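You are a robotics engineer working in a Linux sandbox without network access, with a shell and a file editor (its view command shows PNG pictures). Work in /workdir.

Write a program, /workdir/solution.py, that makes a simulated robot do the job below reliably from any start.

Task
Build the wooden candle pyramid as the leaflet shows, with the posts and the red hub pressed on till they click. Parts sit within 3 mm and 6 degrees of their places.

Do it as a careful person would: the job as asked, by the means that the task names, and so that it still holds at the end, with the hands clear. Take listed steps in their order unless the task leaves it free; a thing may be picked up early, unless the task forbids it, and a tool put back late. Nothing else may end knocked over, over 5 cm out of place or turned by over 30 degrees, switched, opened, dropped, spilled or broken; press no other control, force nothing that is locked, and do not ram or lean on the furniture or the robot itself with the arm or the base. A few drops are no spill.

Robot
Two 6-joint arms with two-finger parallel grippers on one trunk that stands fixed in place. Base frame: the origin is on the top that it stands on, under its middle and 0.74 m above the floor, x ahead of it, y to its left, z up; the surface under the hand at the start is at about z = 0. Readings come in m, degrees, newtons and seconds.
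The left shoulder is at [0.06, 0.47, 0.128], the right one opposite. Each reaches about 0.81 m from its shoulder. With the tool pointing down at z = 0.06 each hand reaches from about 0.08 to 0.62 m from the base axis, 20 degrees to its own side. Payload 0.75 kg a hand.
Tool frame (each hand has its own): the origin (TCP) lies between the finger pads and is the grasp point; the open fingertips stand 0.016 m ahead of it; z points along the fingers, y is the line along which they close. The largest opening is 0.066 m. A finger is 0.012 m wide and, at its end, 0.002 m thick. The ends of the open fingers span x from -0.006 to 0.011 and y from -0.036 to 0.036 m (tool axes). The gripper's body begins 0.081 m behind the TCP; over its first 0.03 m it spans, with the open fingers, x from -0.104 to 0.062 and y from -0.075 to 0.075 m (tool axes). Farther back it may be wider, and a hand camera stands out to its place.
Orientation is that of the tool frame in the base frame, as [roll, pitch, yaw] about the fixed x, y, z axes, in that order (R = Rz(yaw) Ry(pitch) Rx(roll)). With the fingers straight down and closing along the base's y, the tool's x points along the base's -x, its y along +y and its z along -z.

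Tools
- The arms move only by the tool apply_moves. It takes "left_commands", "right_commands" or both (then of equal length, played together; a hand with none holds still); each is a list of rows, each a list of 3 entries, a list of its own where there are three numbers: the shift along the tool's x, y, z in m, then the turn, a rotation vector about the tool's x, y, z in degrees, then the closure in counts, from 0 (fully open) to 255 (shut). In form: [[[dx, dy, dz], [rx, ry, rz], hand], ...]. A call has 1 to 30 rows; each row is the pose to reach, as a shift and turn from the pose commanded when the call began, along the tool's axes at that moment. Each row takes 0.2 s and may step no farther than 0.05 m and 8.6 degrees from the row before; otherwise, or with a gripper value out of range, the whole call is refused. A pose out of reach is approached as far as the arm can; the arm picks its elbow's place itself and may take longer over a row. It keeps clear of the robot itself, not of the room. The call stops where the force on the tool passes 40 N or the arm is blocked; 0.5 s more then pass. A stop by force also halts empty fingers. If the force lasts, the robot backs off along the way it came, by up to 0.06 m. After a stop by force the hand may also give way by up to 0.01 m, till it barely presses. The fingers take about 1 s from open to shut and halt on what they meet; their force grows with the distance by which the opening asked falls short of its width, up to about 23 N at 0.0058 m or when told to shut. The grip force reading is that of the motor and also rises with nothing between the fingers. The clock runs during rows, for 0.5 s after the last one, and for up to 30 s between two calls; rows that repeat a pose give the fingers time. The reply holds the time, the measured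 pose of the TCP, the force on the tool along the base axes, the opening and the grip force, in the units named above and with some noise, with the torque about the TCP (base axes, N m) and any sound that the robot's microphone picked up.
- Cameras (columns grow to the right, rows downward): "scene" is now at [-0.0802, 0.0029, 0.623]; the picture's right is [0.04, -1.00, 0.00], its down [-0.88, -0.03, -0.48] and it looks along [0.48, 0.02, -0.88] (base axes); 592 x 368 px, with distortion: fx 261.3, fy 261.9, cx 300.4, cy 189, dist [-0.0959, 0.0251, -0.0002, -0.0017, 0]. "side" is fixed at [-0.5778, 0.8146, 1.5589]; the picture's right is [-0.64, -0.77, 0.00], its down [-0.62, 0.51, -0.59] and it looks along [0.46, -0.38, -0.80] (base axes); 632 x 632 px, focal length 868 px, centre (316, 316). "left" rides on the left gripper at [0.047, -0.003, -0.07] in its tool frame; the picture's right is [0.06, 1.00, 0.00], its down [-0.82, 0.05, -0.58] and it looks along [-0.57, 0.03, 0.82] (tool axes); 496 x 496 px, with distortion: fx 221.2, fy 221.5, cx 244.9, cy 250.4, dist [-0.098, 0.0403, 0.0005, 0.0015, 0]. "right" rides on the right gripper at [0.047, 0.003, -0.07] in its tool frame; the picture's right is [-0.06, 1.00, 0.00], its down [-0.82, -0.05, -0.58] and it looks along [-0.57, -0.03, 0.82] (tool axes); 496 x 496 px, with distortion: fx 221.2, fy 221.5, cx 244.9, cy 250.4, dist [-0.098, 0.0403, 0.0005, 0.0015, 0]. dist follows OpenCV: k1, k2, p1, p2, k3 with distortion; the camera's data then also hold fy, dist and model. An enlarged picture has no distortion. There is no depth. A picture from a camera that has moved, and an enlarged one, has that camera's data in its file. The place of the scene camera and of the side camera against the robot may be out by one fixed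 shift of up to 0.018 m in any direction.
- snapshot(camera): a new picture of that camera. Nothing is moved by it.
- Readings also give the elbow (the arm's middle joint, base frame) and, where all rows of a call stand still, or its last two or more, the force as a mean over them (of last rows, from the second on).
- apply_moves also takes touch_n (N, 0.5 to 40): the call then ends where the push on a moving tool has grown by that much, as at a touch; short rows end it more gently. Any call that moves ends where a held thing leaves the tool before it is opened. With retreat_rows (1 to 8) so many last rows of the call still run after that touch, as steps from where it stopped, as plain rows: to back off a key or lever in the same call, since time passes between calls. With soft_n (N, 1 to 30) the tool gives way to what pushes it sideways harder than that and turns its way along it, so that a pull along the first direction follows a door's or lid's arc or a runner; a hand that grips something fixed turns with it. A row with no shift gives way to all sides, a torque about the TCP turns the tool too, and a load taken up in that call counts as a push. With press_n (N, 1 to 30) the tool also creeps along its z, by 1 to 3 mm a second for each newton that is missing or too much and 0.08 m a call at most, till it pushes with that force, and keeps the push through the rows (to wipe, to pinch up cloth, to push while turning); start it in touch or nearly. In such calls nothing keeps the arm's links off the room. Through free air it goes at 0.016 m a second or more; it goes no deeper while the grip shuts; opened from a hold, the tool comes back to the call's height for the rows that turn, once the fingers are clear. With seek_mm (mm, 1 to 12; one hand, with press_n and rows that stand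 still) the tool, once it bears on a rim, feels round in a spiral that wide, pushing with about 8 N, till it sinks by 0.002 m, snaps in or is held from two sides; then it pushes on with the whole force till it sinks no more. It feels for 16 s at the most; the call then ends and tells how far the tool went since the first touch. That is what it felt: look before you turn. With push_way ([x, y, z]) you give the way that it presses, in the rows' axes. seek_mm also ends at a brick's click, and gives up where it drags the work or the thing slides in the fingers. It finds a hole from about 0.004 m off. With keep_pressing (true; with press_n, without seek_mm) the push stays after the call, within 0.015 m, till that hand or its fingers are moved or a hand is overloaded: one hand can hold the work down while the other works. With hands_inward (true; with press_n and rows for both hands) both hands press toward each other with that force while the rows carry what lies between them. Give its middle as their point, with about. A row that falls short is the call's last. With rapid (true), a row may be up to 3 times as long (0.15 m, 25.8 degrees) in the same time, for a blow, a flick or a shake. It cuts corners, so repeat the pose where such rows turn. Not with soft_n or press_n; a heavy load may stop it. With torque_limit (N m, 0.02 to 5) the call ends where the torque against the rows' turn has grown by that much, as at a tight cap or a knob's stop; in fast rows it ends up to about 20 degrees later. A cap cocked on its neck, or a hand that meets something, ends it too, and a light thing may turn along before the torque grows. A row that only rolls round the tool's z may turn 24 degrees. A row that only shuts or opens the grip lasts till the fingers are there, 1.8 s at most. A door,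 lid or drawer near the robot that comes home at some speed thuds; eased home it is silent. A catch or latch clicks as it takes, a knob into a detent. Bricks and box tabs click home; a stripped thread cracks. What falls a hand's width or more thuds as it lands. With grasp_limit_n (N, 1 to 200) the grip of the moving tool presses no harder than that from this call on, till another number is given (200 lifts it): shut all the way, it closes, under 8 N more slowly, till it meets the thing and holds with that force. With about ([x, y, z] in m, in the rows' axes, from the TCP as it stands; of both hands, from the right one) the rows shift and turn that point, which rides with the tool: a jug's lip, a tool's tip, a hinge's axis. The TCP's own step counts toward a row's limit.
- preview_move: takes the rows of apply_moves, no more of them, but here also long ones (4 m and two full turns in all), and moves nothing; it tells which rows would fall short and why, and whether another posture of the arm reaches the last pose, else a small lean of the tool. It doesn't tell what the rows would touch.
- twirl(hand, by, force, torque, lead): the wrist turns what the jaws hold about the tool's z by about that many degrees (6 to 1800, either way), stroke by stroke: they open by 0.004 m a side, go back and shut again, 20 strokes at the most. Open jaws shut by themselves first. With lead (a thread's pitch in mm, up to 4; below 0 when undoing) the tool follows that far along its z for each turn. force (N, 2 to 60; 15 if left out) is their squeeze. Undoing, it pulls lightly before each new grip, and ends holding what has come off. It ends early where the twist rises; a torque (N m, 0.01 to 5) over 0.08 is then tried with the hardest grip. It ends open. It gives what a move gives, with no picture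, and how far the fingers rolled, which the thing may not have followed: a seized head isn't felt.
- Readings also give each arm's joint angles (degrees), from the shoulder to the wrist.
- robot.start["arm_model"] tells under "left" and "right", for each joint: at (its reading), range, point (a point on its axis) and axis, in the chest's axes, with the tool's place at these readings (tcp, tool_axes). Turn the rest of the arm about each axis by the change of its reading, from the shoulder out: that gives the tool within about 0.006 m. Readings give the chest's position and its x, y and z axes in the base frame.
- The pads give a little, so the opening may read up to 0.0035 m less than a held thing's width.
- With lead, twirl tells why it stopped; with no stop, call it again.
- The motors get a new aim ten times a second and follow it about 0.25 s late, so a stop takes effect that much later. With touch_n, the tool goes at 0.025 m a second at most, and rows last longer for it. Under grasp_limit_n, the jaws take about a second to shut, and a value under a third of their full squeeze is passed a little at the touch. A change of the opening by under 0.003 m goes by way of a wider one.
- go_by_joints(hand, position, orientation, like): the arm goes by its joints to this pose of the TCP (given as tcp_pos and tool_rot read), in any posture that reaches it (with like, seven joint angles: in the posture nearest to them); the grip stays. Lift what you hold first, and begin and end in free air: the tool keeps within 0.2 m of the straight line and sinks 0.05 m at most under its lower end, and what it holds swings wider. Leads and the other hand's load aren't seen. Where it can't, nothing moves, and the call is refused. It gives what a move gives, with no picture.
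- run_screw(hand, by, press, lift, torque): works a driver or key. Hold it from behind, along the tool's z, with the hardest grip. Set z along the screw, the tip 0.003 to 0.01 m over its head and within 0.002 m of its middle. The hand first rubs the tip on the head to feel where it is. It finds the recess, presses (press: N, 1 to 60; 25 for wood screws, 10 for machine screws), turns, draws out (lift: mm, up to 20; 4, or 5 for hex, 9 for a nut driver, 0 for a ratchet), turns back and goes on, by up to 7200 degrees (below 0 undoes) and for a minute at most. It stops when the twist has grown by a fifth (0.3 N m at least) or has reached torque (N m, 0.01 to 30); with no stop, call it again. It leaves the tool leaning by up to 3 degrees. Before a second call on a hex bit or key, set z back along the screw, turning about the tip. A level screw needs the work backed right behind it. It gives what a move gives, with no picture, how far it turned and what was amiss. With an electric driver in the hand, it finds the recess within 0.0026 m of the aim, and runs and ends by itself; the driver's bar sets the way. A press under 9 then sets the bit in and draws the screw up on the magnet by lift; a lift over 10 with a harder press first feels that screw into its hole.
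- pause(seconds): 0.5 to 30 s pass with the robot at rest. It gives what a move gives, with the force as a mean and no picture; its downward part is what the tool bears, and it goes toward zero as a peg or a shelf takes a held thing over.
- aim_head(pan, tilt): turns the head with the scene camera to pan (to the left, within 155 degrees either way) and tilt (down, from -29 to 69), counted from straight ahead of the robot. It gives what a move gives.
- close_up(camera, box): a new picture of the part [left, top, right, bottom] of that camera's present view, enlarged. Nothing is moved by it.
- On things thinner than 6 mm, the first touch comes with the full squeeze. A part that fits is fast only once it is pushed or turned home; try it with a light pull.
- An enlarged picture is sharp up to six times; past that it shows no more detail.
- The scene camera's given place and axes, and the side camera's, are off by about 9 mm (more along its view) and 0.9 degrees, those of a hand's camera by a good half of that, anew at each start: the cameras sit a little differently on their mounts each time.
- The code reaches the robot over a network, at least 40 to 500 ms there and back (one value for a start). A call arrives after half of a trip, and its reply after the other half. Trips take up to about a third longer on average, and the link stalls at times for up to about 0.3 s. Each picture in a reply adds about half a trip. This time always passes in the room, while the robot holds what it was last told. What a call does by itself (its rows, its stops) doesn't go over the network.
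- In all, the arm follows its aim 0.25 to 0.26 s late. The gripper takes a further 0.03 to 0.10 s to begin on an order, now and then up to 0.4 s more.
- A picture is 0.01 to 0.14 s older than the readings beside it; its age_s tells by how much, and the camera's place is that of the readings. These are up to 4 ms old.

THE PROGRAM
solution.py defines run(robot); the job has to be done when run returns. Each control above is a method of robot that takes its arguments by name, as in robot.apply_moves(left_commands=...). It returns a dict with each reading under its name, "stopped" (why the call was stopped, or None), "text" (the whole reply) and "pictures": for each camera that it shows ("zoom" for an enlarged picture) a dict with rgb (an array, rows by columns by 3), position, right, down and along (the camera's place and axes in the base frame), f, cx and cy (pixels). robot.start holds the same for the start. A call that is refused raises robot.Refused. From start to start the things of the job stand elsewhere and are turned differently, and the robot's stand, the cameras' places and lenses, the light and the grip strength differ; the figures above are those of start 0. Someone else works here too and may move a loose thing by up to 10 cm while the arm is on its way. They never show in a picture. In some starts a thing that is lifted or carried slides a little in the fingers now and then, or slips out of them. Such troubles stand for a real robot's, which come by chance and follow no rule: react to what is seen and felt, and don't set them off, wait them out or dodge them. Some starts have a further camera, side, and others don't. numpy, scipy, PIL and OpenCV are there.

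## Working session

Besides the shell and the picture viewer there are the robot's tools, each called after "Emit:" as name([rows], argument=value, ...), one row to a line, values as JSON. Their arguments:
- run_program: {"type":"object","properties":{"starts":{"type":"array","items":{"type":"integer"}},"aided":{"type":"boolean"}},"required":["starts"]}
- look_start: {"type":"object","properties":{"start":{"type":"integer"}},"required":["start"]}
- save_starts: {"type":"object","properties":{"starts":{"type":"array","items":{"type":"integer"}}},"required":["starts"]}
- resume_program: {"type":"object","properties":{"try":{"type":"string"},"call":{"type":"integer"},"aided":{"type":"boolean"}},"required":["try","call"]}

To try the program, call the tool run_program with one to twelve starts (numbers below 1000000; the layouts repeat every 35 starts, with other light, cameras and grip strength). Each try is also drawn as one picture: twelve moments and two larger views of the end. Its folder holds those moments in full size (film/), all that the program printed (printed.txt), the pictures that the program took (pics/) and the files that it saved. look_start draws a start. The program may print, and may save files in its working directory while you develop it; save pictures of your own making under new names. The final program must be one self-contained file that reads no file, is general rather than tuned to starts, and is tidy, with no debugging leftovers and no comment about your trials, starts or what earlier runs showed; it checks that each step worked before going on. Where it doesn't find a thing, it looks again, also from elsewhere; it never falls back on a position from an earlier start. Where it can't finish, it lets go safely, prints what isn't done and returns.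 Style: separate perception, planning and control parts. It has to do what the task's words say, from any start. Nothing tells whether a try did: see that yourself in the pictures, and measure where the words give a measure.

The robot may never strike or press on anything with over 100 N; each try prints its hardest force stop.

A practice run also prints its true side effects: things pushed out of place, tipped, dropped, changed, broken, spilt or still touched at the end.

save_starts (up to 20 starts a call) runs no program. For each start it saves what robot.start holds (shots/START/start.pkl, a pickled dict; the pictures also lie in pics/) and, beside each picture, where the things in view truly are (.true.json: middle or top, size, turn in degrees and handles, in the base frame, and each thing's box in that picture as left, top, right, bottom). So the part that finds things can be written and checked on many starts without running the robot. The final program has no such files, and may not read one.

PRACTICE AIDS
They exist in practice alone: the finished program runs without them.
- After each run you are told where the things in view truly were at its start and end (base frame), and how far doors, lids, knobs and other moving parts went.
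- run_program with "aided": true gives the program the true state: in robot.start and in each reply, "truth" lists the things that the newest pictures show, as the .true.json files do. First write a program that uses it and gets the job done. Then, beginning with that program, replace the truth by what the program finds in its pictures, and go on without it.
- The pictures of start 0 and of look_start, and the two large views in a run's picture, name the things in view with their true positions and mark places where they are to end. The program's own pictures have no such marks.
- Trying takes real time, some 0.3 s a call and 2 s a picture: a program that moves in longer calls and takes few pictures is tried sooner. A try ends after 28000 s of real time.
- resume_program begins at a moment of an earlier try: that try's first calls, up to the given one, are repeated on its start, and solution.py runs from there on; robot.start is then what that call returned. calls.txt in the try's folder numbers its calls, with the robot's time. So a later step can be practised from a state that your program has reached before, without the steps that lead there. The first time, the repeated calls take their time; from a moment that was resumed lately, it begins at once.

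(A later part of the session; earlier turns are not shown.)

```bash
cd /workdir; ls; wc -l src/*.py; cat build.sh
```

```text
bak
build.sh
data
dev
pics
runs
shots
solution.py
src
start0
   122 src/a_geometry.py
   149 src/b_solids.py
   200 src/c_parts.py
   207 src/d_vision.py
    72 src/e_arm.py
   218 src/f_belief.py
   191 src/g_eyes.py
   243 src/h_survey.py
   155 src/j_space.py
   384 src/k_plan.py
   198 src/m_control.py
   251 src/n_skills.py
   174 src/o_job.py
  2564 total
#!/bin/bash
# build.sh [dev] : concatenates src/*.py (and the tracing, for dev) into solution.py
cd /workdir; cat src/*.py > solution.py
[ "$1" = dev ] && cat dev/trace.py >> solution.py
python -m py_compile solution.py && wc -l solution.py; rm -rf __pycache__
```

```bash
cd /workdir; export OMP_NUM_THREADS=1; cat dev/refind.py; timeout 500 python dev/refind.py 031 36 141 249 250 251 252 256 257 142
```

```text
"""python dev/refind.py run start call_overview tile_calls.. : search a head mosaic from a run for everything"""
exec(open('/workdir/dev/lib.py').read()); exec(open('/workdir/dev/fake.py').read())
from PIL import Image
def pic(path):
    p=json.load(open(path[:-4]+'.json')); p['rgb']=np.array(Image.open(path).convert('RGB')); return p
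def mosaic(run,i,cs):
    d=f'/workdir/runs/{run}_start{i}'; calls=[int(l.split()[0]) for l in open(d+'/calls.txt') if 'close_up' in l]; Zm=dict(zip(calls,sorted(glob.glob(d+'/pics/*zoom.png'))))
    r=FakeRobot(i%35); ps=[pic(Zm[c]) for c in cs]; p0=pic(d+'/pics/000_scene.png'); r.big[:]=0
    for t in ps:
        g=r.F/t['f']; cv2.warpAffine(t['rgb'],np.array([[g,0,r.c[0]-g*t['cx']],[0,g,r.c[1]-g*t['cy']]]),(3400,2200),r.big,cv2.INTER_CUBIC,cv2.BORDER_TRANSPARENT)
    r.d['full']=ps[0]; r.d['scene']={**p0,**{k:ps[0][k] for k in ('position','right','down','along')}}; r.start['pictures']['scene']=r.d['scene']
    return r
SHOW=[]; _c=Survey.confirm
def confirm(self,camera,thing,rivals):
    ok=_c(self,camera,thing,rivals)
    if VERB:
        print('  ',thing.kind.name,ok,[(f[:3,3].round().tolist(),round(tilt_of(f))) for f in rivals],'->',thing.world()[:3,3],round(tilt_of(thing.world())))
        SHOW.append(draw(self.eyes.frame(camera,[thing]),[(thing.kind.solid,inverse(camera.world())@thing.world())],text=str(ok)))
    return ok
Survey.confirm=confirm; VERB=False
if __name__=='__main__':
    r=mosaic(sys.argv[1],int(sys.argv[2]),list(map(int,sys.argv[3:]))); rig=Rig(r); scene=Scene(rig); eyes=Eyes(rig,scene); S=Survey(rig,scene,eyes)
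    for h in rig.hands.values(): h.arm.joints=h.parking
    v=S.overview(rig.head); S.map_table(v); S.sweep(rig.head,v); print('lost',[t.kind.name for t in scene.lost()],'seated',[s.kind.name for s in scene.seats if s.part])
    for t in scene.all(SNOWMAN): print(t.world()[:3,3],tilt_of(t.world()),S.presence(rig.head,v,t))
    VERB=True; _p=Survey.presence
    def pr(self,c,v,t,*a):
        r=_p(self,c,v,t,*a); print('   presence',t.kind.name,t.world()[:3,3].round(),round(float(r),2)); return r
    Survey.presence=pr; S.search_seats(rig.head); print('seated',[s.kind.name for s in scene.seats if s.part]); scene.lost() and S.sweep(rig.head,v); print('lost',[t.kind.name for t in scene.lost()])
    SHOW.insert(0,eyes.frame(rig.head,[scene.one(BASE)]).rgb); tile(SHOW[:12],'/tmp/m%s.png'%sys.argv[2],400,4)
lost ['snowman', 'snowman'] seated []
[ 141.93 -376.27    0.11] 9.004685170982055 0.93707335
seated []
   snowman False [([480.0, -50.0, 13.0], 96)] -> [479.75 -50.    12.8 ] 96
   snowman False [([456.0, -93.0, 13.0], 96)] -> [456.02 -93.4   12.8 ] 96
   snowman False [([473.0, -94.0, 13.0], 96)] -> [473.26 -94.39  12.8 ] 96
lost ['snowman', 'snowman']
```

```bash
cd /workdir; export OMP_NUM_THREADS=1; (timeout 550 python dev/w5.py n 0 1 2 3 4 5 6 7 8 9 > /tmp/w5a.txt 2>&1 &) ; timeout 550 python dev/w5.py n 10 11 12 13 14 15 16 17 18 19 > /tmp/w5b.txt 2>&1; sleep 15; cut -c1-220 /tmp/w5a.txt /tmp/w5b.txt | tail -60
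```

```text
  fit rack sup 0.25 n 214 sur 1.1 [416.57 320.87  -0.  ] [ 1.03 -4.05 -0.85 -0.13 -0.02 -0.07] 0.2s
  fit turntable sup 0.63 n 258 sur 0.5 [ 500.53 -277.21   -0.  ] [-2.96  0.03  0.2  -0.02  0.06 -0.  ] 0.3s
0 lost [] 21 19s yaw err 0.3 -0.3 0.3 gone [] 0.1s
1 lost [] 20 17s yaw err -0.0 -0.1 0.4 gone [] 0.1s
2 lost [] 20 16s yaw err 0.6 0.3 0.5 gone [] 0.1s
3 lost [] 20 18s yaw err -0.4 -0.3 -0.3 gone [] 0.1s
4 lost [] 20 21s yaw err 0.1 0.5 -0.3 gone [] 0.1s
5 lost [] 20 18s yaw err -0.3 -0.1 -0.1 gone [] 0.1s
  fit rack sup 0.56 n 214 sur 2.1 [421.3  313.03  -0.  ] [ 2.76 -7.99 -0.65  0.09  0.03  3.68] 0.2s
  fit hub sup 0.49 n 236 sur 0.4 [153.82 -52.63   0.  ] [-1.19 -0.6   0.65 -0.03  0.06  0.22] 0.6s
6 lost [] 20 23s yaw err 1.1 1.2 0.3 gone [] 0.1s
  fit turntable sup 0.63 n 259 sur 0.8 [ 465.07 -142.76    0.  ] [-3.32 -1.41 -0.31  0.06 -0.04  0.  ] 0.3s
7 lost [] 20 17s yaw err -0.8 -0.9 -0.3 gone [] 0.1s
  fit vane sup 0.19 n 220 sur 1.2 [ 449.82 -218.71   13.  ] [ 0.38  3.73  2.42 -1.54 -1.26  2.54] 0.4s
  fit vane sup 0.25 n 217 sur 0.7 [426.67 411.05  13.  ] [ 1.89  1.21  1.04  0.72  2.67 -4.64] 0.3s
  fit vane sup 0.29 n 215 sur 2.5 [ 529.72 -378.26   13.  ] [-12.51  -4.81  -4.59  -0.87   2.86   3.46] 0.3s
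  fit vane sup 0.21 n 220 sur 0.4 [ 553.51 -398.29   13.  ] [ 1.73 -0.02  0.34 -0.65  1.23 -1.24] 0.4s
  fit vane sup 0.30 n 189 sur 0.4 [333.03 408.55   5.5 ] [-0.15 -0.12 -0.51  1.95 -1.09  0.41] 0.4s
  fit vane sup 0.33 n 163 sur 2.1 [424.05 422.44  13.  ] [ 0.34 -4.02 -1.88  9.47 -1.86  3.71] 0.4s
8 lost [] 27 29s yaw err 0.4 0.1 0.4 gone [] 0.1s
9 lost [] 20 21s yaw err -0.3 -0.3 0.1 gone [] 0.1s
  fit crossbar sup 0.64 n 206 sur 0.4 [-25.44 150.33  -0.  ] [-1.25 -0.56  0.44  0.05  0.02  2.17] 0.6s
  fit hub sup 0.54 n 234 sur 0.6 [ 304.53 -322.89    0.  ] [-2.93  0.56 -0.1   0.01  0.02  0.4 ] 0.3s
10 lost [] 20 21s yaw err -0.6 -0.4 -0.0 gone [] 0.1s
11 lost [] 20 18s yaw err 0.5 1.1 0.1 gone [] 0.1s
12 lost [] 20 18s yaw err -0.5 -0.5 0.2 gone [] 0.1s
13 lost [] 20 21s yaw err -1.6 -1.0 0.1 gone [] 0.1s
14 lost [] 20 21s yaw err -0.2 -0.3 0.3 gone [] 0.1s
  fit hub sup 0.51 n 235 sur 0.5 [ 381.66 -196.92    0.  ] [-0.36  0.29  0.17 -0.02 -0.03  4.13] 0.3s
15 lost [] 20 20s yaw err -0.2 -0.9 -0.2 gone [] 0.1s
16 lost [] 20 21s yaw err -0.2 -0.2 0.4 gone [] 0.1s
  fit hub sup 0.63 n 235 sur 0.9 [ 138.49 -219.73   -0.  ] [-0.84 -1.72 -0.33  0.01 -0.04 -5.97] 0.4s
17 lost [] 20 20s yaw err -0.4 0.2 -0.1 gone [] 0.1s
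18 lost [] 20 22s yaw err 0.3 0.6 -0.2 gone [] 0.1s
  fit hub sup 0.53 n 234 sur 0.3 [ 326.86 -322.27   -0.  ] [-1.44 -0.29 -0.01 -0.    0.   -0.11] 0.3s
19 lost [] 20 20s yaw err 0.0 0.0 0.6 gone [] 0.1s
```

```bash
cd /workdir; cat src/k_plan.py
```

```text
# ======================================================================================
# Planning: which hand takes which part where, and by which grip
# ======================================================================================

class Grip:
    """The tool's frame in a part's, and the opening with which to take it. A spare grip only serves to move it."""

    def __init__(self, cost, frame, gap, spare=False):
        self.cost, self.frame, self.gap, self.spare = cost, frame, gap, spare


def nip(frame, yaw, pitch, beyond=0.0):
    """The tool on a straight part, with the fingertips this far beyond the frame's origin."""
    return frame @ pose(aimed(yaw, pitch)) @ shift(-2, 0, beyond - FINGER_TIP)


def round_grips(z, depth, gap, best, fallen_z, beyond):
    """Grips on a turned part at the height z, with the TCP short of its axis by depth.

    The flat ones are for a fallen part, also narrower and shallower for where it lies against something."""
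    grips = [Grip(abs(pitch - best) / 12, pose(aimed(0, pitch), Z * z) @ shift(-1, 0, -depth), gap, pitch < 0)
             for pitch in (10, 20, 30, 40, -15, -30)]
    for pitch, side in itertools.product((90, 75, 60, 52, 45), (1, -1)):
        deep = beyond - (90 - pitch) / 15
        grips += [Grip(cost, nip(shift(z=fallen_z), 0, side * pitch, reach), opening, True)
                  for cost, reach, opening in ((3, deep, gap), (5, deep, gap / 2 + 8), (8, max(deep - 4, 1.5), gap / 2 + 8))]
    return grips


def crossbar_grips():
    grips = [Grip(abs(pitch - 20) / 12 + abs(x) / 15, nip(shift(x, 0, 5), 180, pitch), 40, abs(x) > 30 or pitch < 0)
             for x in (0, -30, 30, -60, 60, -78, 78) for pitch in (-30, -15, 5, 20, 35)]
    return grips + [Grip(3 + abs(x) / 15, nip(pose(rot(X * -90), (x, 0, 6)), yaw, pitch), 28, True)
                    for x in (0, -40, 40) for yaw in (0, 180) for pitch in (-20, 0, 25)]


def vane_grips():
    grips = [Grip(abs(pitch - 22) / 12, nip(shift(1, 0, 3.5), 180, pitch), 22, pitch > 30) for pitch in (10, 20, 30, 40)]
    for yaw, pitch in itertools.product((0, 180), (10, 25, -10, 40, -30)):
        for roll in range(0, 360, 15):
            stem = pose(rot(X * roll), (14, 0, 5.1))
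            grips.append(Grip(1 + abs(wrap(roll, 90)) / 30, nip(stem, yaw, pitch, 3 + abs(wrap(roll, 90)) / 20), 24, True))
        for roll in (0, 180):
            blade = pose(rot(X * (BLADE_TWIST + roll)), (54, 0, 5))
            grips.append(Grip(4, nip(blade, yaw, pitch, 3.5), 48, True))
    peg = pose(rot(X * 180), (0, 0, -6))
    return grips + [Grip(3, nip(peg, yaw, pitch, 2), 18, True) for yaw in (90, -90) for pitch in (22, -22, 32, -32)]


class Landing:
    """A way to set a part down: the attitude in which it is let go, and the rest into which it settles."""

    def __init__(self, kind, rest, attitude):
        self.kind, self.rest, self.attitude = kind, rest, kind.landed(attitude)

    @functools.lru_cache(4096)
    def suits(self, grip):
        tools = [self.attitude @ turn @ grip.frame for turn in HANDLING[self.kind].spins]
        return any(tool[2, 2] < FLATTEST and clears_table(tool, grip.gap) for tool in tools)


class Handling:
    """How a kind is held and fitted.

    parting: the opening that lets it go; rim: its height over the seat where it meets it;
    tips: for a rest, an attitude from which it tips into that;
    lead: how far beyond the seat to aim, along the arm and along the camera's sight."""

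    def __init__(self, kind, grips, parting, rim, tips=(), clicks=False, lead=(-0.1, 0)):
        self.parting, self.rim, self.clicks, self.lead = parting, rim, clicks, lead
        self.spins = [spin(angle) for angle in range(0, 360, kind.period if kind.period >= 180 else 15)]
        seen = [carry(inverse(grip.frame), kind.cloud) for grip in grips]
        self.grips = [grip for grip, points in zip(grips, seen)
                      if PALM.distance(points).min() > 10 and make_fingers(grip.gap).distance(points).min() > 0]
        self.usual = [grip for grip in self.grips if not grip.spare]
        self.landings = [Landing(kind, *way) for way in sorted([*enumerate(kind.rests), *tips], key=FIRST)]


HANDLING = {
    TURNTABLE: Handling(TURNTABLE, round_grips(50, 4, 40, 28, 50, 12), 40, 12, [(0, lying(0, 28))]),
    SNOWMAN: Handling(SNOWMAN, round_grips(15, 9, 38, 28, 19.5, 9), 36, 7.8, lead=(-0.55, -0.55)),
    POST: Handling(POST, round_grips(52, 4, 36, 20, 56, 8), 34, 11.5, clicks=True, lead=(-0.45, 0)),
    CANDLE: Handling(CANDLE, round_grips(38, 6, 32, 22, 40, 5), 30, 11, lead=(-0.85, 0.9)),
    CROSSBAR: Handling(CROSSBAR, crossbar_grips(), 38, 16, [(0, lying(0, 0, 50))]),
    HUB: Handling(HUB, round_grips(26, 10, 34, 20, 28, 8), 32, 12, [(0, lying(0, 28))], clicks=True),
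    VANE: Handling(VANE, vane_grips(), 17, 12, [(0, lying(0, 4, -50)), (1, lying(0, -4, -108))], lead=(-0.1, -0.2)),
}
STAND_OFF, LIFT, FLATTEST = 45, 35, -0.45
Move = collections.namedtuple('Move', 'cost hand part grip hold spot')


def strain(joints):
    """How awkward a posture is: near the end of the reach or of a joint's range, or twisted."""
    if not is_sound(joints) or joints[2] < 30 or joints[4] < 16 or (np.abs(joints[[3, 5]]) > 158).any():
        return np.inf
    short = np.array([48 - joints[2], joints[2] - 140, 38 - joints[4], joints[4] - 105, abs(joints[5]) - 135,
                      80 - wrist_radius(joints)]).clip(0)
    return float(abs(joints[3]) / 60 + abs(joints[5]) / 90 + short @ (0.15, 0.1, 0.12, 0.1, 0.1, 0.08))


class Reach:
    """The best way for a hand to hold a part by one grip in one of several frames.

    Its floor is known at once; its cost, which counts the room round the hand, is worked out on demand."""

    def __init__(self, space, frames, grip, rise=LIFT):
        self.space, self.grip, self.rise, self.frame = space, grip, rise, None
        tools = [(frame @ grip.frame, frame) for frame in frames if frame[2] @ grip.frame[:, 2] < FLATTEST]
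        self.options = sorted(((strain(space.kinematics.solve(tool)) + 3 * space.dislike(tool), frame)
                               for tool, frame in tools), key=FIRST)
        self.floor = self.options[0][0] if self.options else np.inf

    def cost(self):
        best = np.inf
        for floor, frame in self.options:
            if floor >= best - 0.3:
                break
            tool = frame @ self.grip.frame
            ways = (-STAND_OFF * tool[:3, 2], Z * self.rise)
            cost = max(floor, *(strain(self.space.kinematics.solve(moved(tool, way))) - 1 for way in ways))
            room = self.space.room_along(tool, *ways, enough=8.0) if cost < best else -1
            cost += (8 - room) / 3 if room >= 0 else np.inf
            if cost < best and -np.inf < self.space.room_at(moved(tool, ways[0] + Z * 50), enough=0.0) < 0:
                cost += 4
            if cost < best:
                best, self.frame = cost, frame
        return best

    def hold(self, part):
        """The tool's frame in the part's."""
        return inverse(part.world()) @ self.frame @ self.grip.frame


def cheapest(choices, count=1, limit=np.inf):
    """The best few of the choices (extra cost, reaches, anything), each with its whole cost first."""
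    best = []
    for floor, extra, reaches, about in sorted(((extra + sum(reach.floor for reach in reaches), extra, reaches, about)
                                                for extra, reaches, about in choices), key=FIRST):
        bar = best[-1][0] if len(best) == count else limit
        if floor >= bar:
            break
        for reach in reaches:
            floor += reach.cost - reach.floor if floor < bar else 0
        if floor < bar:
            best = sorted(best + [(floor, reaches, about)], key=FIRST)[:count]
    return best


class Planner:
    REGRIP = 7

    def __init__(self, scene):
        self.scene, self.hands = scene, list(scene.hands.values())
        self.taboos, self.leeway = {hand: [] for hand in self.hands}, 0

    def space(self, hand, gap, *without, leeway=0):
        """The free space of the bare hand, with the other hand taken to be out of the way."""
        shapes = self.scene.shapes(hand.load, *self.hands, *without)
        return Space(hand.kinematics, shapes, gap, None, self.leeway + leeway, self.taboos[hand])

    def roadway(self, hand):
        """The free space of the hand as it is now, load and all."""
        load = carry(hand.load.frame, hand.load.kind.cloud) if hand.load else None
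        return Space(hand.kinematics, self.scene.shapes(hand.load, hand), hand.gap, load)

    def at_rest(self, space, kind, frame, grip):
        return Reach(space, [frame @ turn for turn in HANDLING[kind].spins], grip)

    def at_seat(self, space, seat, grip):
        return Reach(space, [seat.world() @ turn for turn in HANDLING[seat.kind].spins], grip, rim_height(seat.kind) + 25)

    def picks(self, kind):
        """For each hand, loose part and grip: the grip's cost and the reach."""
        for hand, part in itertools.product(self.hands, self.scene.loose(kind)):
            spaces = {gap: self.space(hand, gap, part) for gap in {grip.gap for grip in HANDLING[kind].grips}}
            frame = part.world()
            for grip in HANDLING[kind].grips:
                yield grip.cost, [self.at_rest(spaces[grip.gap], kind, frame, grip)], (hand, part)

    def fittings(self, kind):
        """For each hand, free seat and grip: the grip's cost and the reach."""
        for hand in self.hands:
            space = self.space(hand, HANDLING[kind].parting)
            for seat, grip in itertools.product(self.scene.free(kind), HANDLING[kind].usual):
                yield grip.cost, [self.at_seat(space, seat, grip)], (hand, seat)

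    def next_move(self, kind):
        """The best move: a part goes straight to a seat or to a spot from where it gets there, or the rotor is turned."""
        picks, fittings = list(self.picks(kind)), list(self.fittings(kind))
        if not cheapest(fittings):
            return self.cranking(kind)
        direct = [(extra, pick + fitting, (hand, part))
                  for (extra, pick, (hand, part)), (_, fitting, (other, _)) in itertools.product(picks, fittings)
                  if hand is other and pick[0].grip is fitting[0].grip]
        moves = [Move(cost, hand, part, pick.grip, pick.hold(part), None) for cost, (pick, _), (hand, part) in cheapest(direct)]
        if moves and moves[0].cost < self.REGRIP + 6:
            return moves[0]
        rests = {part: kind.leans(part.world()).argmin() for part in self.scene.loose(kind)}
        for landing in HANDLING[kind].landings:
            able = [pick for pick in picks if landing.rest <= rests[pick[2][1]] and landing.suits(pick[1][0].grip)]
            firsts = [(cost, pick.grip, hand, (part, pick)) for cost, (pick,), (hand, part) in self.best_of_each(able)]
            moves += [Move(cost, hand, part, pick.grip, pick.hold(part), put.frame) for cost, (put, _), (hand, (part, pick))
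                      in cheapest(self.handovers(landing, firsts, fittings), limit=moves[0].cost if moves else np.inf)]
            if moves:
                return min(moves, key=FIRST)
        return None

    def best_of_each(self, choices):
        return [best for hand in self.hands for best in cheapest([choice for choice in choices if choice[2][0] is hand], 2)]

    def onward(self, landing, fittings):
        """The grips by which a part gets on after this landing: into its seat, or else into a better rest."""
        if landing.rest == 0:
            return [(cost, fitting.grip, hand, None) for cost, (fitting,), (hand, _) in self.best_of_each(fittings)]
        handling = HANDLING[landing.kind]
        lies = next(other for other in handling.landings if other.rest == landing.rest)
        grips = [grip for better in handling.landings if better.rest < landing.rest
                 for grip in sorted(handling.grips, key=lambda grip: grip.cost) if lies.suits(grip) and better.suits(grip)]
        return [(grip.cost, grip, hand, None) for hand in self.hands for grip in grips[:4]]

    def handovers(self, landing, firsts, fittings):
        """The choices of landing a part by one of the first grips, and taking it anew by one that brings it on."""
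        kind, lasts = landing.kind, self.onward(landing, fittings) if firsts else []
        spaces = {(hand, grip): self.space(hand, grip.gap) for _, grip, hand, _ in firsts + lasts}
        settled = kind.landed(kind.rests[landing.rest])
        for spot in self.spots(landing) if lasts else ():
            puts, takes = ([(cost, self.at_rest(spaces[hand, grip], kind, spot @ frame, grip), (hand, about))
                            for cost, grip, hand, about in ends]
                           for ends, frame in ((firsts, landing.attitude), (lasts, settled)))
            for (first, put, about), (last, take, _) in itertools.product(puts, takes):
                yield self.REGRIP + first + last, [put, take], about

    def held_grip(self, hand, seated):
        """The grip by which the hand really holds its load, with the opening that lets it go in a seat or on the table."""
        return Grip(0, inverse(hand.load.frame), HANDLING[hand.load.kind].parting if seated else hand.gap + 14)

    def seat_for(self, hand):
        """A seat that the load can be brought to as it is held, and its frame there; else None."""
        kind, grip = hand.load.kind, self.held_grip(hand, True)
        space = self.space(hand, grip.gap, leeway=2)
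        choices = [(0, [self.at_seat(space, seat, grip)], seat) for seat in self.scene.free(kind) if is_steady(kind, grip)]
        return next(((seat, reach.frame) for _, (reach,), seat in cheapest(choices)), None)

    def spot_for(self, hand, planned=None):
        """A frame on the table in which to set the load down as it is held; else None."""
        kind, grip = hand.load.kind, self.held_grip(hand, False)
        space = self.space(hand, grip.gap, leeway=2)

        def options():
            if planned is not None:
                yield [(0, [self.at_rest(space, kind, planned, grip)], None)]
            landings = [landing for landing in HANDLING[kind].landings if landing.suits(grip)]
            for landing in landings:
                yield self.handovers(landing, [(0, grip, hand, None)], list(self.fittings(kind)))
            for landing in landings + [Landing(kind, None, pose(aimed(0, 10)) @ hand.load.frame)]:
                yield [(0, [self.at_rest(space, kind, spot @ landing.attitude, grip)], None) for spot in self.spots(landing)]

        return next((reaches[0].frame for choices in options() for _, reaches, _ in cheapest(choices)), None)

    def supplier(self, kind):
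        """The hand that is to fit the next parts to the rotor: the one nearest to them, if it reaches."""
        seat = self.scene.free(kind)[0]
        axis = seat.parent.world()[:3, 3]

        def cost(hand):
            facing = shift(*axis) @ spin(bearing(hand.kinematics.shoulder - axis) - yaw_of(seat.frame)) @ seat.frame
            tool = moved(facing, Z * 40) @ HANDLING[kind].usual[-2].frame
            away = sum(norm(hand.kinematics.shoulder - part.world()[:3, 3]) for part in self.scene.loose(kind))
            return strain(hand.kinematics.solve(tool)) > 3, away

        return min(self.hands, key=cost)

    def swing(self, hand, tool, kind):
        """How much nearer a swing of the rotor can bring a free seat to its supplier, and the poses of that swing."""
        best = (0, [])
        if not self.scene.free(kind):
            return best
        rotor = self.scene.one(TURNTABLE)
        axis, space = shift(*rotor.world()[:3, 3]), self.space(hand, HANDLING[kind].parting, *self.scene.family(rotor))
        facing = bearing(self.supplier(kind).kinematics.shoulder - axis[:3, 3])
        bearings = np.array([bearing(seat.world()[:3, 3] - axis[:3, 3]) - facing for seat in self.scene.free(kind)])
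        for step in (-5, 5):
            tools = []
            for angle in range(step, 25 * step, step):
                tools.append(axis @ spin(angle) @ inverse(axis) @ tool)
                ends = (tools[-1], tools[-1] @ shift(z=-STAND_OFF))
                awkward = max(strain(hand.kinematics.solve(end)) for end in ends)
                if awkward > 3.5 or space.room_at(*ends) < 3:
                    break
                before, after = (max(np.abs(wrap(bearings + turn)).min(), 20) for turn in (0, angle - 2.4 * step))
                best = max(best, (before - after - 8 * awkward, tools[:]), key=FIRST)
        return best

    def cranking(self, kind):
        """The best move that only turns the rotor, by a part already fitted to it."""
        moves = []
        for hand, seat in itertools.product(self.hands, self.scene.seats):
            if seat.kind is kind and seat.part and seat.parent is not self.scene.one(BASE):
                space = self.space(hand, HANDLING[kind].parting, seat.part)
                grips = [Grip(grip.cost, grip.frame, HANDLING[kind].parting) for grip in HANDLING[kind].usual]
                for cost, (reach,), _ in cheapest([(grip.cost, [self.at_seat(space, seat, grip)], None) for grip in grips]):
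                    gain = self.swing(hand, reach.frame @ reach.grip.frame, kind)[0]
                    moves += [Move(cost - gain / 10, hand, seat.part, reach.grip, reach.hold(seat.part), None)] * int(gain > 0)
        return min(moves, key=FIRST, default=None)

    def outlook(self, hand, point, turn):
        """A pose well above everything from which the hand's camera sees the point, turned off the arm's heading."""
        yaw, space = bearing(point - hand.kinematics.shoulder) + turn, self.roadway(hand)
        stances = [*itertools.product((110, 160, 210), (15, 30) if turn else (35, 15)), (20, -10), (-30, -20)]
        for height, (back, pitch) in itertools.product((195, 250), stances):
            tool = pose(aimed(yaw, pitch), point * (1, 1, 0) - heading(yaw) * back + Z * height)
            if strain(hand.kinematics.solve(tool)) < 3 and space.room_at(tool) >= 25:
                return tool
        return None

    def spots(self, landing):
        """Frames on the bare table over which a part may be landed, in the reach of both hands or of either."""
        kind, (low, high) = landing.kind, self.scene.table
        wide = np.linalg.norm(carry(landing.attitude, kind.cloud)[:, :2], axis=1).max()
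        places = np.pad(grid(*(np.arange(low[k] + 110, high[k] - 110, 45) for k in (0, 1))), ((0, 0), (0, 1)))
        absent = self.hands + [hand.load for hand in self.hands]
        room = np.min([solid.distance(carry(inverse(frame), places + Z * 10)) for solid, frame in self.scene.shapes(*absent)], 0)
        places = places[np.argsort(-np.minimum(room, wide + 50) + np.abs(places - (270, 0, 0)) @ (0.1, 0.04, 0))]
        zones = (cdist(places, [hand.kinematics.shoulder for hand in self.hands]) < 590) @ (1, 2)
        places = np.vstack([places[zones == zone][:count] for zone, count in ((3, 24), (1, 8), (2, 8))])
        yaws = range(0, 360, 30) if tilt_of(landing.attitude) > 1 else range(0, 180, 30) if kind is CROSSBAR else [0]
        spots = (shift(*place) @ spin(yaw) for place in places for yaw in yaws)
        return [spot for spot in spots if self.scene.clearance(kind, spot @ landing.attitude, *absent) > 22]


class Aim:
    """The odds of where seats truly are, against where one hand's camera sees them: along and across its sight."""

    PLACES = grid(*[np.linspace(-3.6, 3.6, 25)] * 2)
    FRESH = (1 + np.square(PLACES).sum(1) / 1.5) ** -2.5

    def __init__(self):
        self.odds = self.FRESH / self.FRESH.sum()

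    def chances(self, aims):
        """How likely a part goes in at each of these aims, for each true place."""
        return 0.02 + 0.9 * np.exp(-(cdist(aims, self.PLACES) / 1.5) ** 3)

    def best(self):
        return self.PLACES[(self.chances(self.PLACES) @ self.odds).argmax()]

    def learn(self, aim, entered):
        chance = self.chances([aim])[0]
        odds = self.odds * (chance if entered else 1 - chance)
        self.odds = odds / odds.sum()

    def renew(self):
        """Allows for another part and posture."""
        self.odds = 0.85 * self.odds + 0.15 * self.FRESH / self.FRESH.sum()


def rim_height(kind):
    """The height over its seat where a part first meets the pyramid."""
    return SHAFT_TOP + WASHER_TOP - PLATE_TOP - POST_SHOULDER if kind is CROSSBAR else HANDLING[kind].rim


def is_steady(kind, grip):
    """Whether this grip is near enough to one that is meant for fitting the part."""
    handling = HANDLING[kind]
    steps = [difference(turn @ usual.frame, grip.frame) for usual in handling.usual for turn in handling.spins]
    return abs(grip.frame[2, 1]) < 0.14 and any(norm(step[:3]) < 20 and norm(step[3:]) < 25 for step in steps)


def squarings(kind, hold):
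    """The rolls by which a part may square itself between the closing fingers."""
    askew = wrap(bearing(hold[1:3, 1]), 90)
    if kind is not VANE or abs(hold[0, 1]) > 0.5 or abs(askew) < 8:
        return [np.eye(4)]
    return [shift(z=5.1) @ pose(rot(X * roll)) @ shift(z=-5.1) for roll in (0, askew, askew - 90 * np.sign(askew))]


def slides(load):
    """The larger changes of a part that has slid between the fingers; `load` is its frame in the tool's."""
    pinch = shift(z=FINGER_TIP / 2)
    steps = [pose(rot(Y * angle)) for angle in (12, -12, 25, -25, 40, -40)] + [shift(*way) for way in (8 * X, -8 * X, 8 * Z)]
    return [inverse(load) @ pinch @ step @ inverse(pinch) @ load for step in steps]
```

```bash
cd /workdir; cat src/m_control.py src/o_job.py
```

```text
# ======================================================================================
# Control: the link to the robot, and the hands
# ======================================================================================

class Setback(Exception):
    """A step did not go as planned."""


class Rig:
    """Every call goes through here, so that the belief follows the readings."""

    def __init__(self, robot):
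        self.robot, self.belief, self.reading, self.clicks = robot, Belief(), robot.start, 0
        self.hands = {name: Hand(self, name) for name in SIDES}
        picture = robot.start['pictures']['scene']
        mast = Body(self.belief).put(None, np.eye(4), (8, 8, 8, 0.1, 0.1, 0.1))
        self.head = Camera(self.belief, 'scene', picture).put(mast, np.eye(4), (6, 6, 9, 1, 1, 1))
        self.head.link = camera_frame(picture)

    def call(self, name, **arguments):
        try:
            reply = getattr(self.robot, name)(**arguments)
        except self.robot.Refused as refusal:
            raise Setback(f'{name} was refused: {refusal}') from refusal
        self.clicks += any(sound in reply['text'] for sound in ('heard: snap', 'heard: click'))
        if 'left_tcp_pos' in reply:
            self.reading = reply
            for hand in self.hands.values():
                hand.follow(hand.read_pose())
        return reply


class Hand(Body):
    """One gripper. Poses given to it are true ones; it allows for offsets, sag and friction."""

    FULL_GAP = 66
    WANDER = (0.5, 0.5, 0.5, 0.2, 0.2, 0.2)
    RUN_UP = np.array([0, 0.8, 0.8, 0, 0, 0])

    def __init__(self, rig, name):
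        super().__init__(rig.belief)
        self.rig, self.name, self.kinematics = rig, name, Kinematics(SIDES[name])
        self.parking = np.array([-8.0 * SIDES[name], -8, 72, 0, 100, 0])
        self.arm = Linkage(rig.belief, self.kinematics)
        self.put(self.arm, np.eye(4), self.WANDER)
        self.link = shift(0.9, 0.2, 0.9)
        self.follow(self.read_pose())
        picture = rig.reading['pictures'][name]
        self.camera = Camera(rig.belief, name, picture).put(self, np.eye(4), (5, 5, 5, 0.5, 0.5, 0.5))
        self.camera.link = inverse(self.read_pose()) @ camera_frame(picture)
        self.drag, self.learnt = np.zeros(6), np.zeros((2, 6))
        self.order, self.adrift, self.closure, self.load = self.read_pose(), True, 0, None

    def read(self, what):
        return np.array(self.rig.reading[f'{self.name}_{what}'], float)

    def read_pose(self):
        return pose(Rotation.from_euler('xyz', self.read('tool_rot'), degrees=True).as_matrix(), 1000 * self.read('tcp_pos'))

    @property
    def gap(self):
        return round(1000 * float(self.read('finger_gap')), 1)

    @property
    def opening(self):
        """The gap that was last asked for."""
        return self.FULL_GAP * (1 - self.closure / 255)

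    def follow(self, read_pose):
        joints = self.kinematics.solve(read_pose, False)
        self.fade(np.exp(-max(np.abs(joints - self.arm.joints).max() - 0.2, 0) / 25), self.WANDER)
        self.arm.joints = joints

    def joints(self):
        """The posture in which an ideal arm would hold the tool where this one does."""
        return self.kinematics.solve(self.world(), False)

    def shapes(self):
        tool = self.world()
        frames = self.kinematics.frames(self.arm.joints + self.arm.offsets)
        return [(make_fingers(round(2 * self.gap) / 2), tool), (PALM, tool), *zip(LINKS, frames)]

    def take_over(self):
        """If the commanded pose is only roughly known, sets it anew where the hand is. Only in free air."""
        if self.adrift:
            order = self.kinematics.forward(self.arm.joints - self.lag(self.arm.joints))
            with contextlib.suppress(Setback):
                self.rig.call('go_by_joints', hand=self.name, position=list(order[:3, 3] / 1000),
                              orientation=list(Rotation.from_matrix(order[:3, :3]).as_euler('xyz', degrees=True)),
                              like=list(self.read('joint angles')))
                self.order, self.adrift = order, False

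    def send(self, orders):
        """Plays commanded poses, as the motors read them."""
        for first in range(0, len(orders), 30):
            steps = [difference(self.order, order) for order in orders[first:first + 30]]
            rows = [[list(step[:3] / 1000), list(step[3:]), self.closure] for step in steps]
            reply = self.rig.call('apply_moves', **{f'{self.name}_commands': rows})
            self.order = orders[first + len(rows) - 1]
            trouble = reply['stopped'] or next((key for key in reply if 'out of reach' in key), None)
            if trouble:
                self.order, self.adrift = self.read_pose(), True
                raise Setback(trouble)

    def lag(self, joints):
        """How far from its aim each joint rests, through sag and the friction of its last motion."""
        lever = norm((carry(self.kinematics.forward(joints), -110 * Z) - self.kinematics.shoulder)[:2]) / 1000
        sag, friction = np.array([(0, 2.2 * lever, 0.47, 0, 0.1, 0), (0.12, 0.2 + 1.25 * lever, 0.52, 0.16, 0.16, 0.17)])
        return sag - friction * self.drag + (self.learnt * (1 + np.outer((1, -1), self.drag)) / 2).sum(0)

    def motor_joints(self, tool):
        """What the joints read when the true tool is at this pose."""
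        return self.kinematics.solve(tool @ inverse(self.link @ self.frame), False) - self.arm.offsets

    def lead(self, postures):
        """The aims that bring the joints through these readings."""
        aims = []
        for last, joints in zip([self.arm.joints] + postures, postures):
            self.drag = np.clip(self.drag + (joints - last) / 0.12, -1, 1)
            aims.append(joints - self.lag(joints))
        return aims

    def play(self, aims):
        orders = [self.order]
        for aim in aims:
            step = difference(orders[-1], self.kinematics.forward(aim))
            count = int(max(norm(step[:3]) / 48, norm(step[3:]) / 8.3)) + 1
            orders += [nudge(orders[-1], step * (k + 1) / count) for k in range(count)]
        self.send(orders[1:])

    def move(self, postures, rate=0.3, keep=False):
        """Goes through these postures in free air, and learns from where it comes to rest.

        The joints marked in keep return to the aims that they have, so that friction holds them."""
        aim, drag = self.kinematics.solve(self.order, False), self.drag
        aims = [np.where(keep, aim + joints - postures[-1], new) for joints, new in zip(postures, self.lead(postures))]
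        self.drag = np.where(keep, drag, self.drag)
        self.play(aims + aims[-1:])
        if not self.adrift and postures[-1][2] > STRETCHED:
            miss = np.where(keep, 0, np.clip(self.arm.joints - postures[-1], -1, 1))
            self.learnt = np.clip(self.learnt + rate * miss * (np.outer((1, -1), self.drag) > 0.5), -1, 1)

    def approach(self, tool, way, keep=False):
        """Comes to the pose along this way, with a run-up that takes up the big joints' friction."""
        goal = self.motor_joints(tool)
        change = goal - self.motor_joints(moved(tool, -way))
        start = goal - np.where(change < -0.3 * self.RUN_UP, -1, 1) * np.maximum(np.abs(change), self.RUN_UP)
        self.move([start, start, goal], 0.4, keep)

    def stroke(self, way, stride=5):
        """Shifts the command straight on, perhaps into contact; joints with no part in it stay put."""
        now = self.world()
        lead = self.kinematics.solve(self.order, False) - self.motor_joints(now)
        shares = np.linspace(0, 1, int(norm(way) / stride) + 2)[1:]
        aims = [lead + self.motor_joints(moved(now, way * share)) for share in shares]
        self.play(aims + aims[-1:])

    def line(self, tool, stride):
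        start = self.world()
        step = difference(start, tool)
        count = int(max(norm(step[:3]), 4 * norm(step[3:])) / stride) + 1
        return [nudge(start, step * (k + 1) / count) for k in range(count)]

    def glide(self, tool, stride=12):
        self.move([self.motor_joints(step) for step in self.line(tool, stride)])

    def travel(self, postures):
        """Follows a route, easing in and out of each leg."""
        self.take_over()
        tools, last = [], self.joints()
        for joints in postures:
            count = int(max(joint_travel(joints - last) / 30, np.abs(joints - last).max() / 6)) + 2
            shares = np.arange(1, count + 1) / count
            tools += [self.kinematics.forward(last + (joints - last) * share)
                      for share in shares - 0.06 * np.sin(2 * np.pi * shares)]
            last = joints
        self.move([self.motor_joints(tool) for tool in tools], 0.15)
        self.take_over()

    def set_gap(self, gap):
        closure = int(np.clip(round(255 * (1 - gap / self.FULL_GAP)), 0, 255))
        if closure != self.closure:
            self.closure = closure
            self.send([self.order] * (2 + int(abs(gap - self.gap) / 12)))

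    def grasp(self):
        """Shuts the fingers. If they lever against the table and are stopped, they go on from where the hand gave way."""
        try:
            self.set_gap(0)
        except Setback:
            with contextlib.suppress(Setback):
                self.send([self.order] * 4)

    def relax(self):
        """Takes the push off the tool."""
        self.play(self.lead([self.arm.joints]) * 2)


# ======================================================================================
# The job
# ======================================================================================

class Job:
    """Works through the leaflet, always from what is known now, and looks again after every setback."""

    MOST_MOVES, MOST_SETBACKS, MOST_STALLS, TILT = 160, 40, 4, 63

    def __init__(self, robot):
        self.rig = Rig(robot)
        self.scene = Scene(self.rig)
        self.eyes, self.planner = Eyes(self.rig, self.scene), Planner(self.scene)
        self.survey = Survey(self.rig, self.scene, self.eyes)
        self.worker = Worker(self.rig, self.scene, self.eyes, self.survey, self.planner)
        self.hands = list(self.rig.hands.values())
        self.move, self.intent, self.sought = None, None, set()
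        self.setbacks, self.fumbles, self.stalls, self.upset, self.done = 0, 0, 0, False, False

    # ---- Knowing where everything is

    def prepare(self):
        """Clears the view, finds everything, and brings the hands' cameras and the head's into agreement."""
        for hand in self.hands:
            hand.travel([hand.parking])
        self.rig.call('aim_head', pan=0, tilt=self.TILT)
        self.survey.map_table(self.survey.overview(self.rig.head))
        self.find_lost()
        base = self.scene.one(BASE)
        if not self.scene.known(base):
            raise Setback('the base is nowhere to be seen')
        for hand in self.hands:
            self.eyes.find_mount(hand)
            for turn in (45, 0, -45):
                tool = self.planner.outlook(hand, base.world()[:3, 3], turn)
                if tool is not None:
                    self.worker.go(hand, tool, 25)
                    self.eyes.look(hand.camera, base)
            self.worker.park(hand)
        self.survey.map_table(self.survey.overview(self.rig.head))

    def find_lost(self):
        """Looks with the head: into the seats, straight ahead, and if need be to both sides."""
        self.survey.search_seats(self.rig.head)
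        if not self.survey.sweep(self.rig.head, self.survey.overview(self.rig.head)):
            for pan in (35, -35):
                self.rig.call('aim_head', pan=pan, tilt=self.TILT)
                if self.survey.sweep(self.rig.head, self.survey.overview(self.rig.head)):
                    break
            self.rig.call('aim_head', pan=0, tilt=self.TILT)
        self.sought = set(self.scene.lost())

    def look_about(self, kind):
        """Looks with the hands till a part of this kind is found: where it was, behind the pyramid, and all over."""
        low, high = self.scene.table
        points = [part.world()[:3, 3] for part in self.scene.loose(kind)]
        for part in self.scene.loose(kind):
            self.scene.forget(part)
        points += [base.world()[:3, 3] + X * 60 for base in self.scene.all(BASE)]
        points += list(low + (high - low) * grid((0.65, 0.3), (0.2, 0.5, 0.8), [0]))
        for hand in sorted(self.hands, key=lambda hand: norm(hand.kinematics.shoulder - points[0])):
            for point in points:
                wanted = self.scene.free(kind) and not self.scene.loose(kind)
                tool = self.planner.outlook(hand, point, 0) if wanted else None
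                if tool is not None:
                    self.worker.go(hand, tool, 25)
                    self.survey.search_seats(hand.camera)
                    self.survey.search(hand.camera, self.survey.overview(hand.camera))
            self.worker.park(hand)

    def take_stock(self, kind, thorough):
        """Checks that all is where it was, and looks for what is not."""
        doubts = self.survey.doubts() + (self.scene.loose(kind) if thorough else [])
        if doubts or thorough or set(self.scene.lost()) - self.sought:
            self.worker.park(*self.hands)
            self.survey.recheck(doubts)
            if self.scene.lost():
                self.find_lost()
        self.sought &= set(self.scene.lost())
        if not self.scene.all(BASE):
            self.stall('the base is nowhere to be seen')

    # ---- Building

    def kind_due(self):
        return (self.scene.free() or self.scene.seats[::-1])[0].kind

    def stall(self, reason):
        self.stalls += 1
        raise Setback(reason)

    def take_next(self):
        if not self.scene.free():
            self.worker.park(*self.hands)
        self.take_stock(self.kind_due(), self.stalls > 0)
        if self.scene.free() and (self.stalls == 2 or not self.scene.loose(self.kind_due())):
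            self.look_about(self.kind_due())
        self.done, kind = not self.scene.free(), self.kind_due()
        if self.done:
            return
        self.planner.leeway = 1.5 * self.stalls
        self.move = move = self.planner.next_move(kind)
        if move is None:
            self.stall(f'no {kind.name} can be brought to its place')
        self.worker.park(*(hand for hand in self.hands if hand is not move.hand))
        self.fumbles, self.stalls, self.intent = 0, 0, (move.hand, move.part.world() @ move.hold)
        if move.part.parent is None:
            self.worker.pick(move)
        else:
            self.worker.crank(move)

    def put_load(self, hand):
        if self.fumbles == 2 or not self.scene.all(BASE):
            self.take_stock(hand.load.kind, True)
        fitting = hand.load.kind is self.kind_due() and not self.move.grip.spare and self.fumbles < 4
        place = self.planner.seat_for(hand) if fitting else None
        if place:
            self.intent = (hand, place[1] @ inverse(hand.load.frame))
            self.worker.fit(hand, *place)
        else:
            self.put_aside(hand)

    def put_aside(self, hand):
        spot = self.planner.spot_for(hand, None if self.fumbles else self.move.spot)
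        if spot is None:
            self.stall(f'there is no place to put the {hand.load.kind.name}')
        self.intent = (hand, spot @ inverse(hand.load.frame))
        self.worker.set_down(hand, spot)

    def advance(self):
        loaded = [hand for hand in self.hands if hand.load]
        if loaded:
            self.put_load(loaded[0])
        else:
            self.take_next()

    def retire(self):
        """Leaves both hands empty and clear."""
        for hand in self.hands:
            if hand.load:
                self.put_aside(hand)
        self.worker.park(*self.hands)

    def attempt(self, action):
        """Runs the action, after backing off from the last setback; tells whether it went as planned."""
        self.intent = None
        try:
            for hand in self.hands if self.upset else ():
                self.worker.back_off(hand)
            self.upset = False
            action()
        except Setback as setback:
            print(f'Setback: {setback}')
            self.setbacks, self.fumbles, self.upset = self.setbacks + 1, self.fumbles + 1, True
            if self.intent:
                self.planner.taboos[self.intent[0]].append(self.intent[1])
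        return not self.upset

    def run(self):
        if any(self.attempt(self.prepare) for _ in range(3)):
            for _ in range(self.MOST_MOVES):
                if self.done or self.setbacks >= self.MOST_SETBACKS or self.stalls >= self.MOST_STALLS:
                    break
                self.attempt(self.advance)
        clear = any(self.attempt(self.retire) for _ in range(5))
        missing = collections.Counter(seat.kind.name for seat in self.scene.seats if not (seat.part and seat.holds(seat.part)))
        undone = [f'fitting {count} x {name}' for name, count in missing.items()] + ['clearing the hands'] * (not clear)
        print('Not done: ' + ', '.join(undone) if undone else 'The pyramid is built.')


def run(robot):
    Job(robot).run()
```

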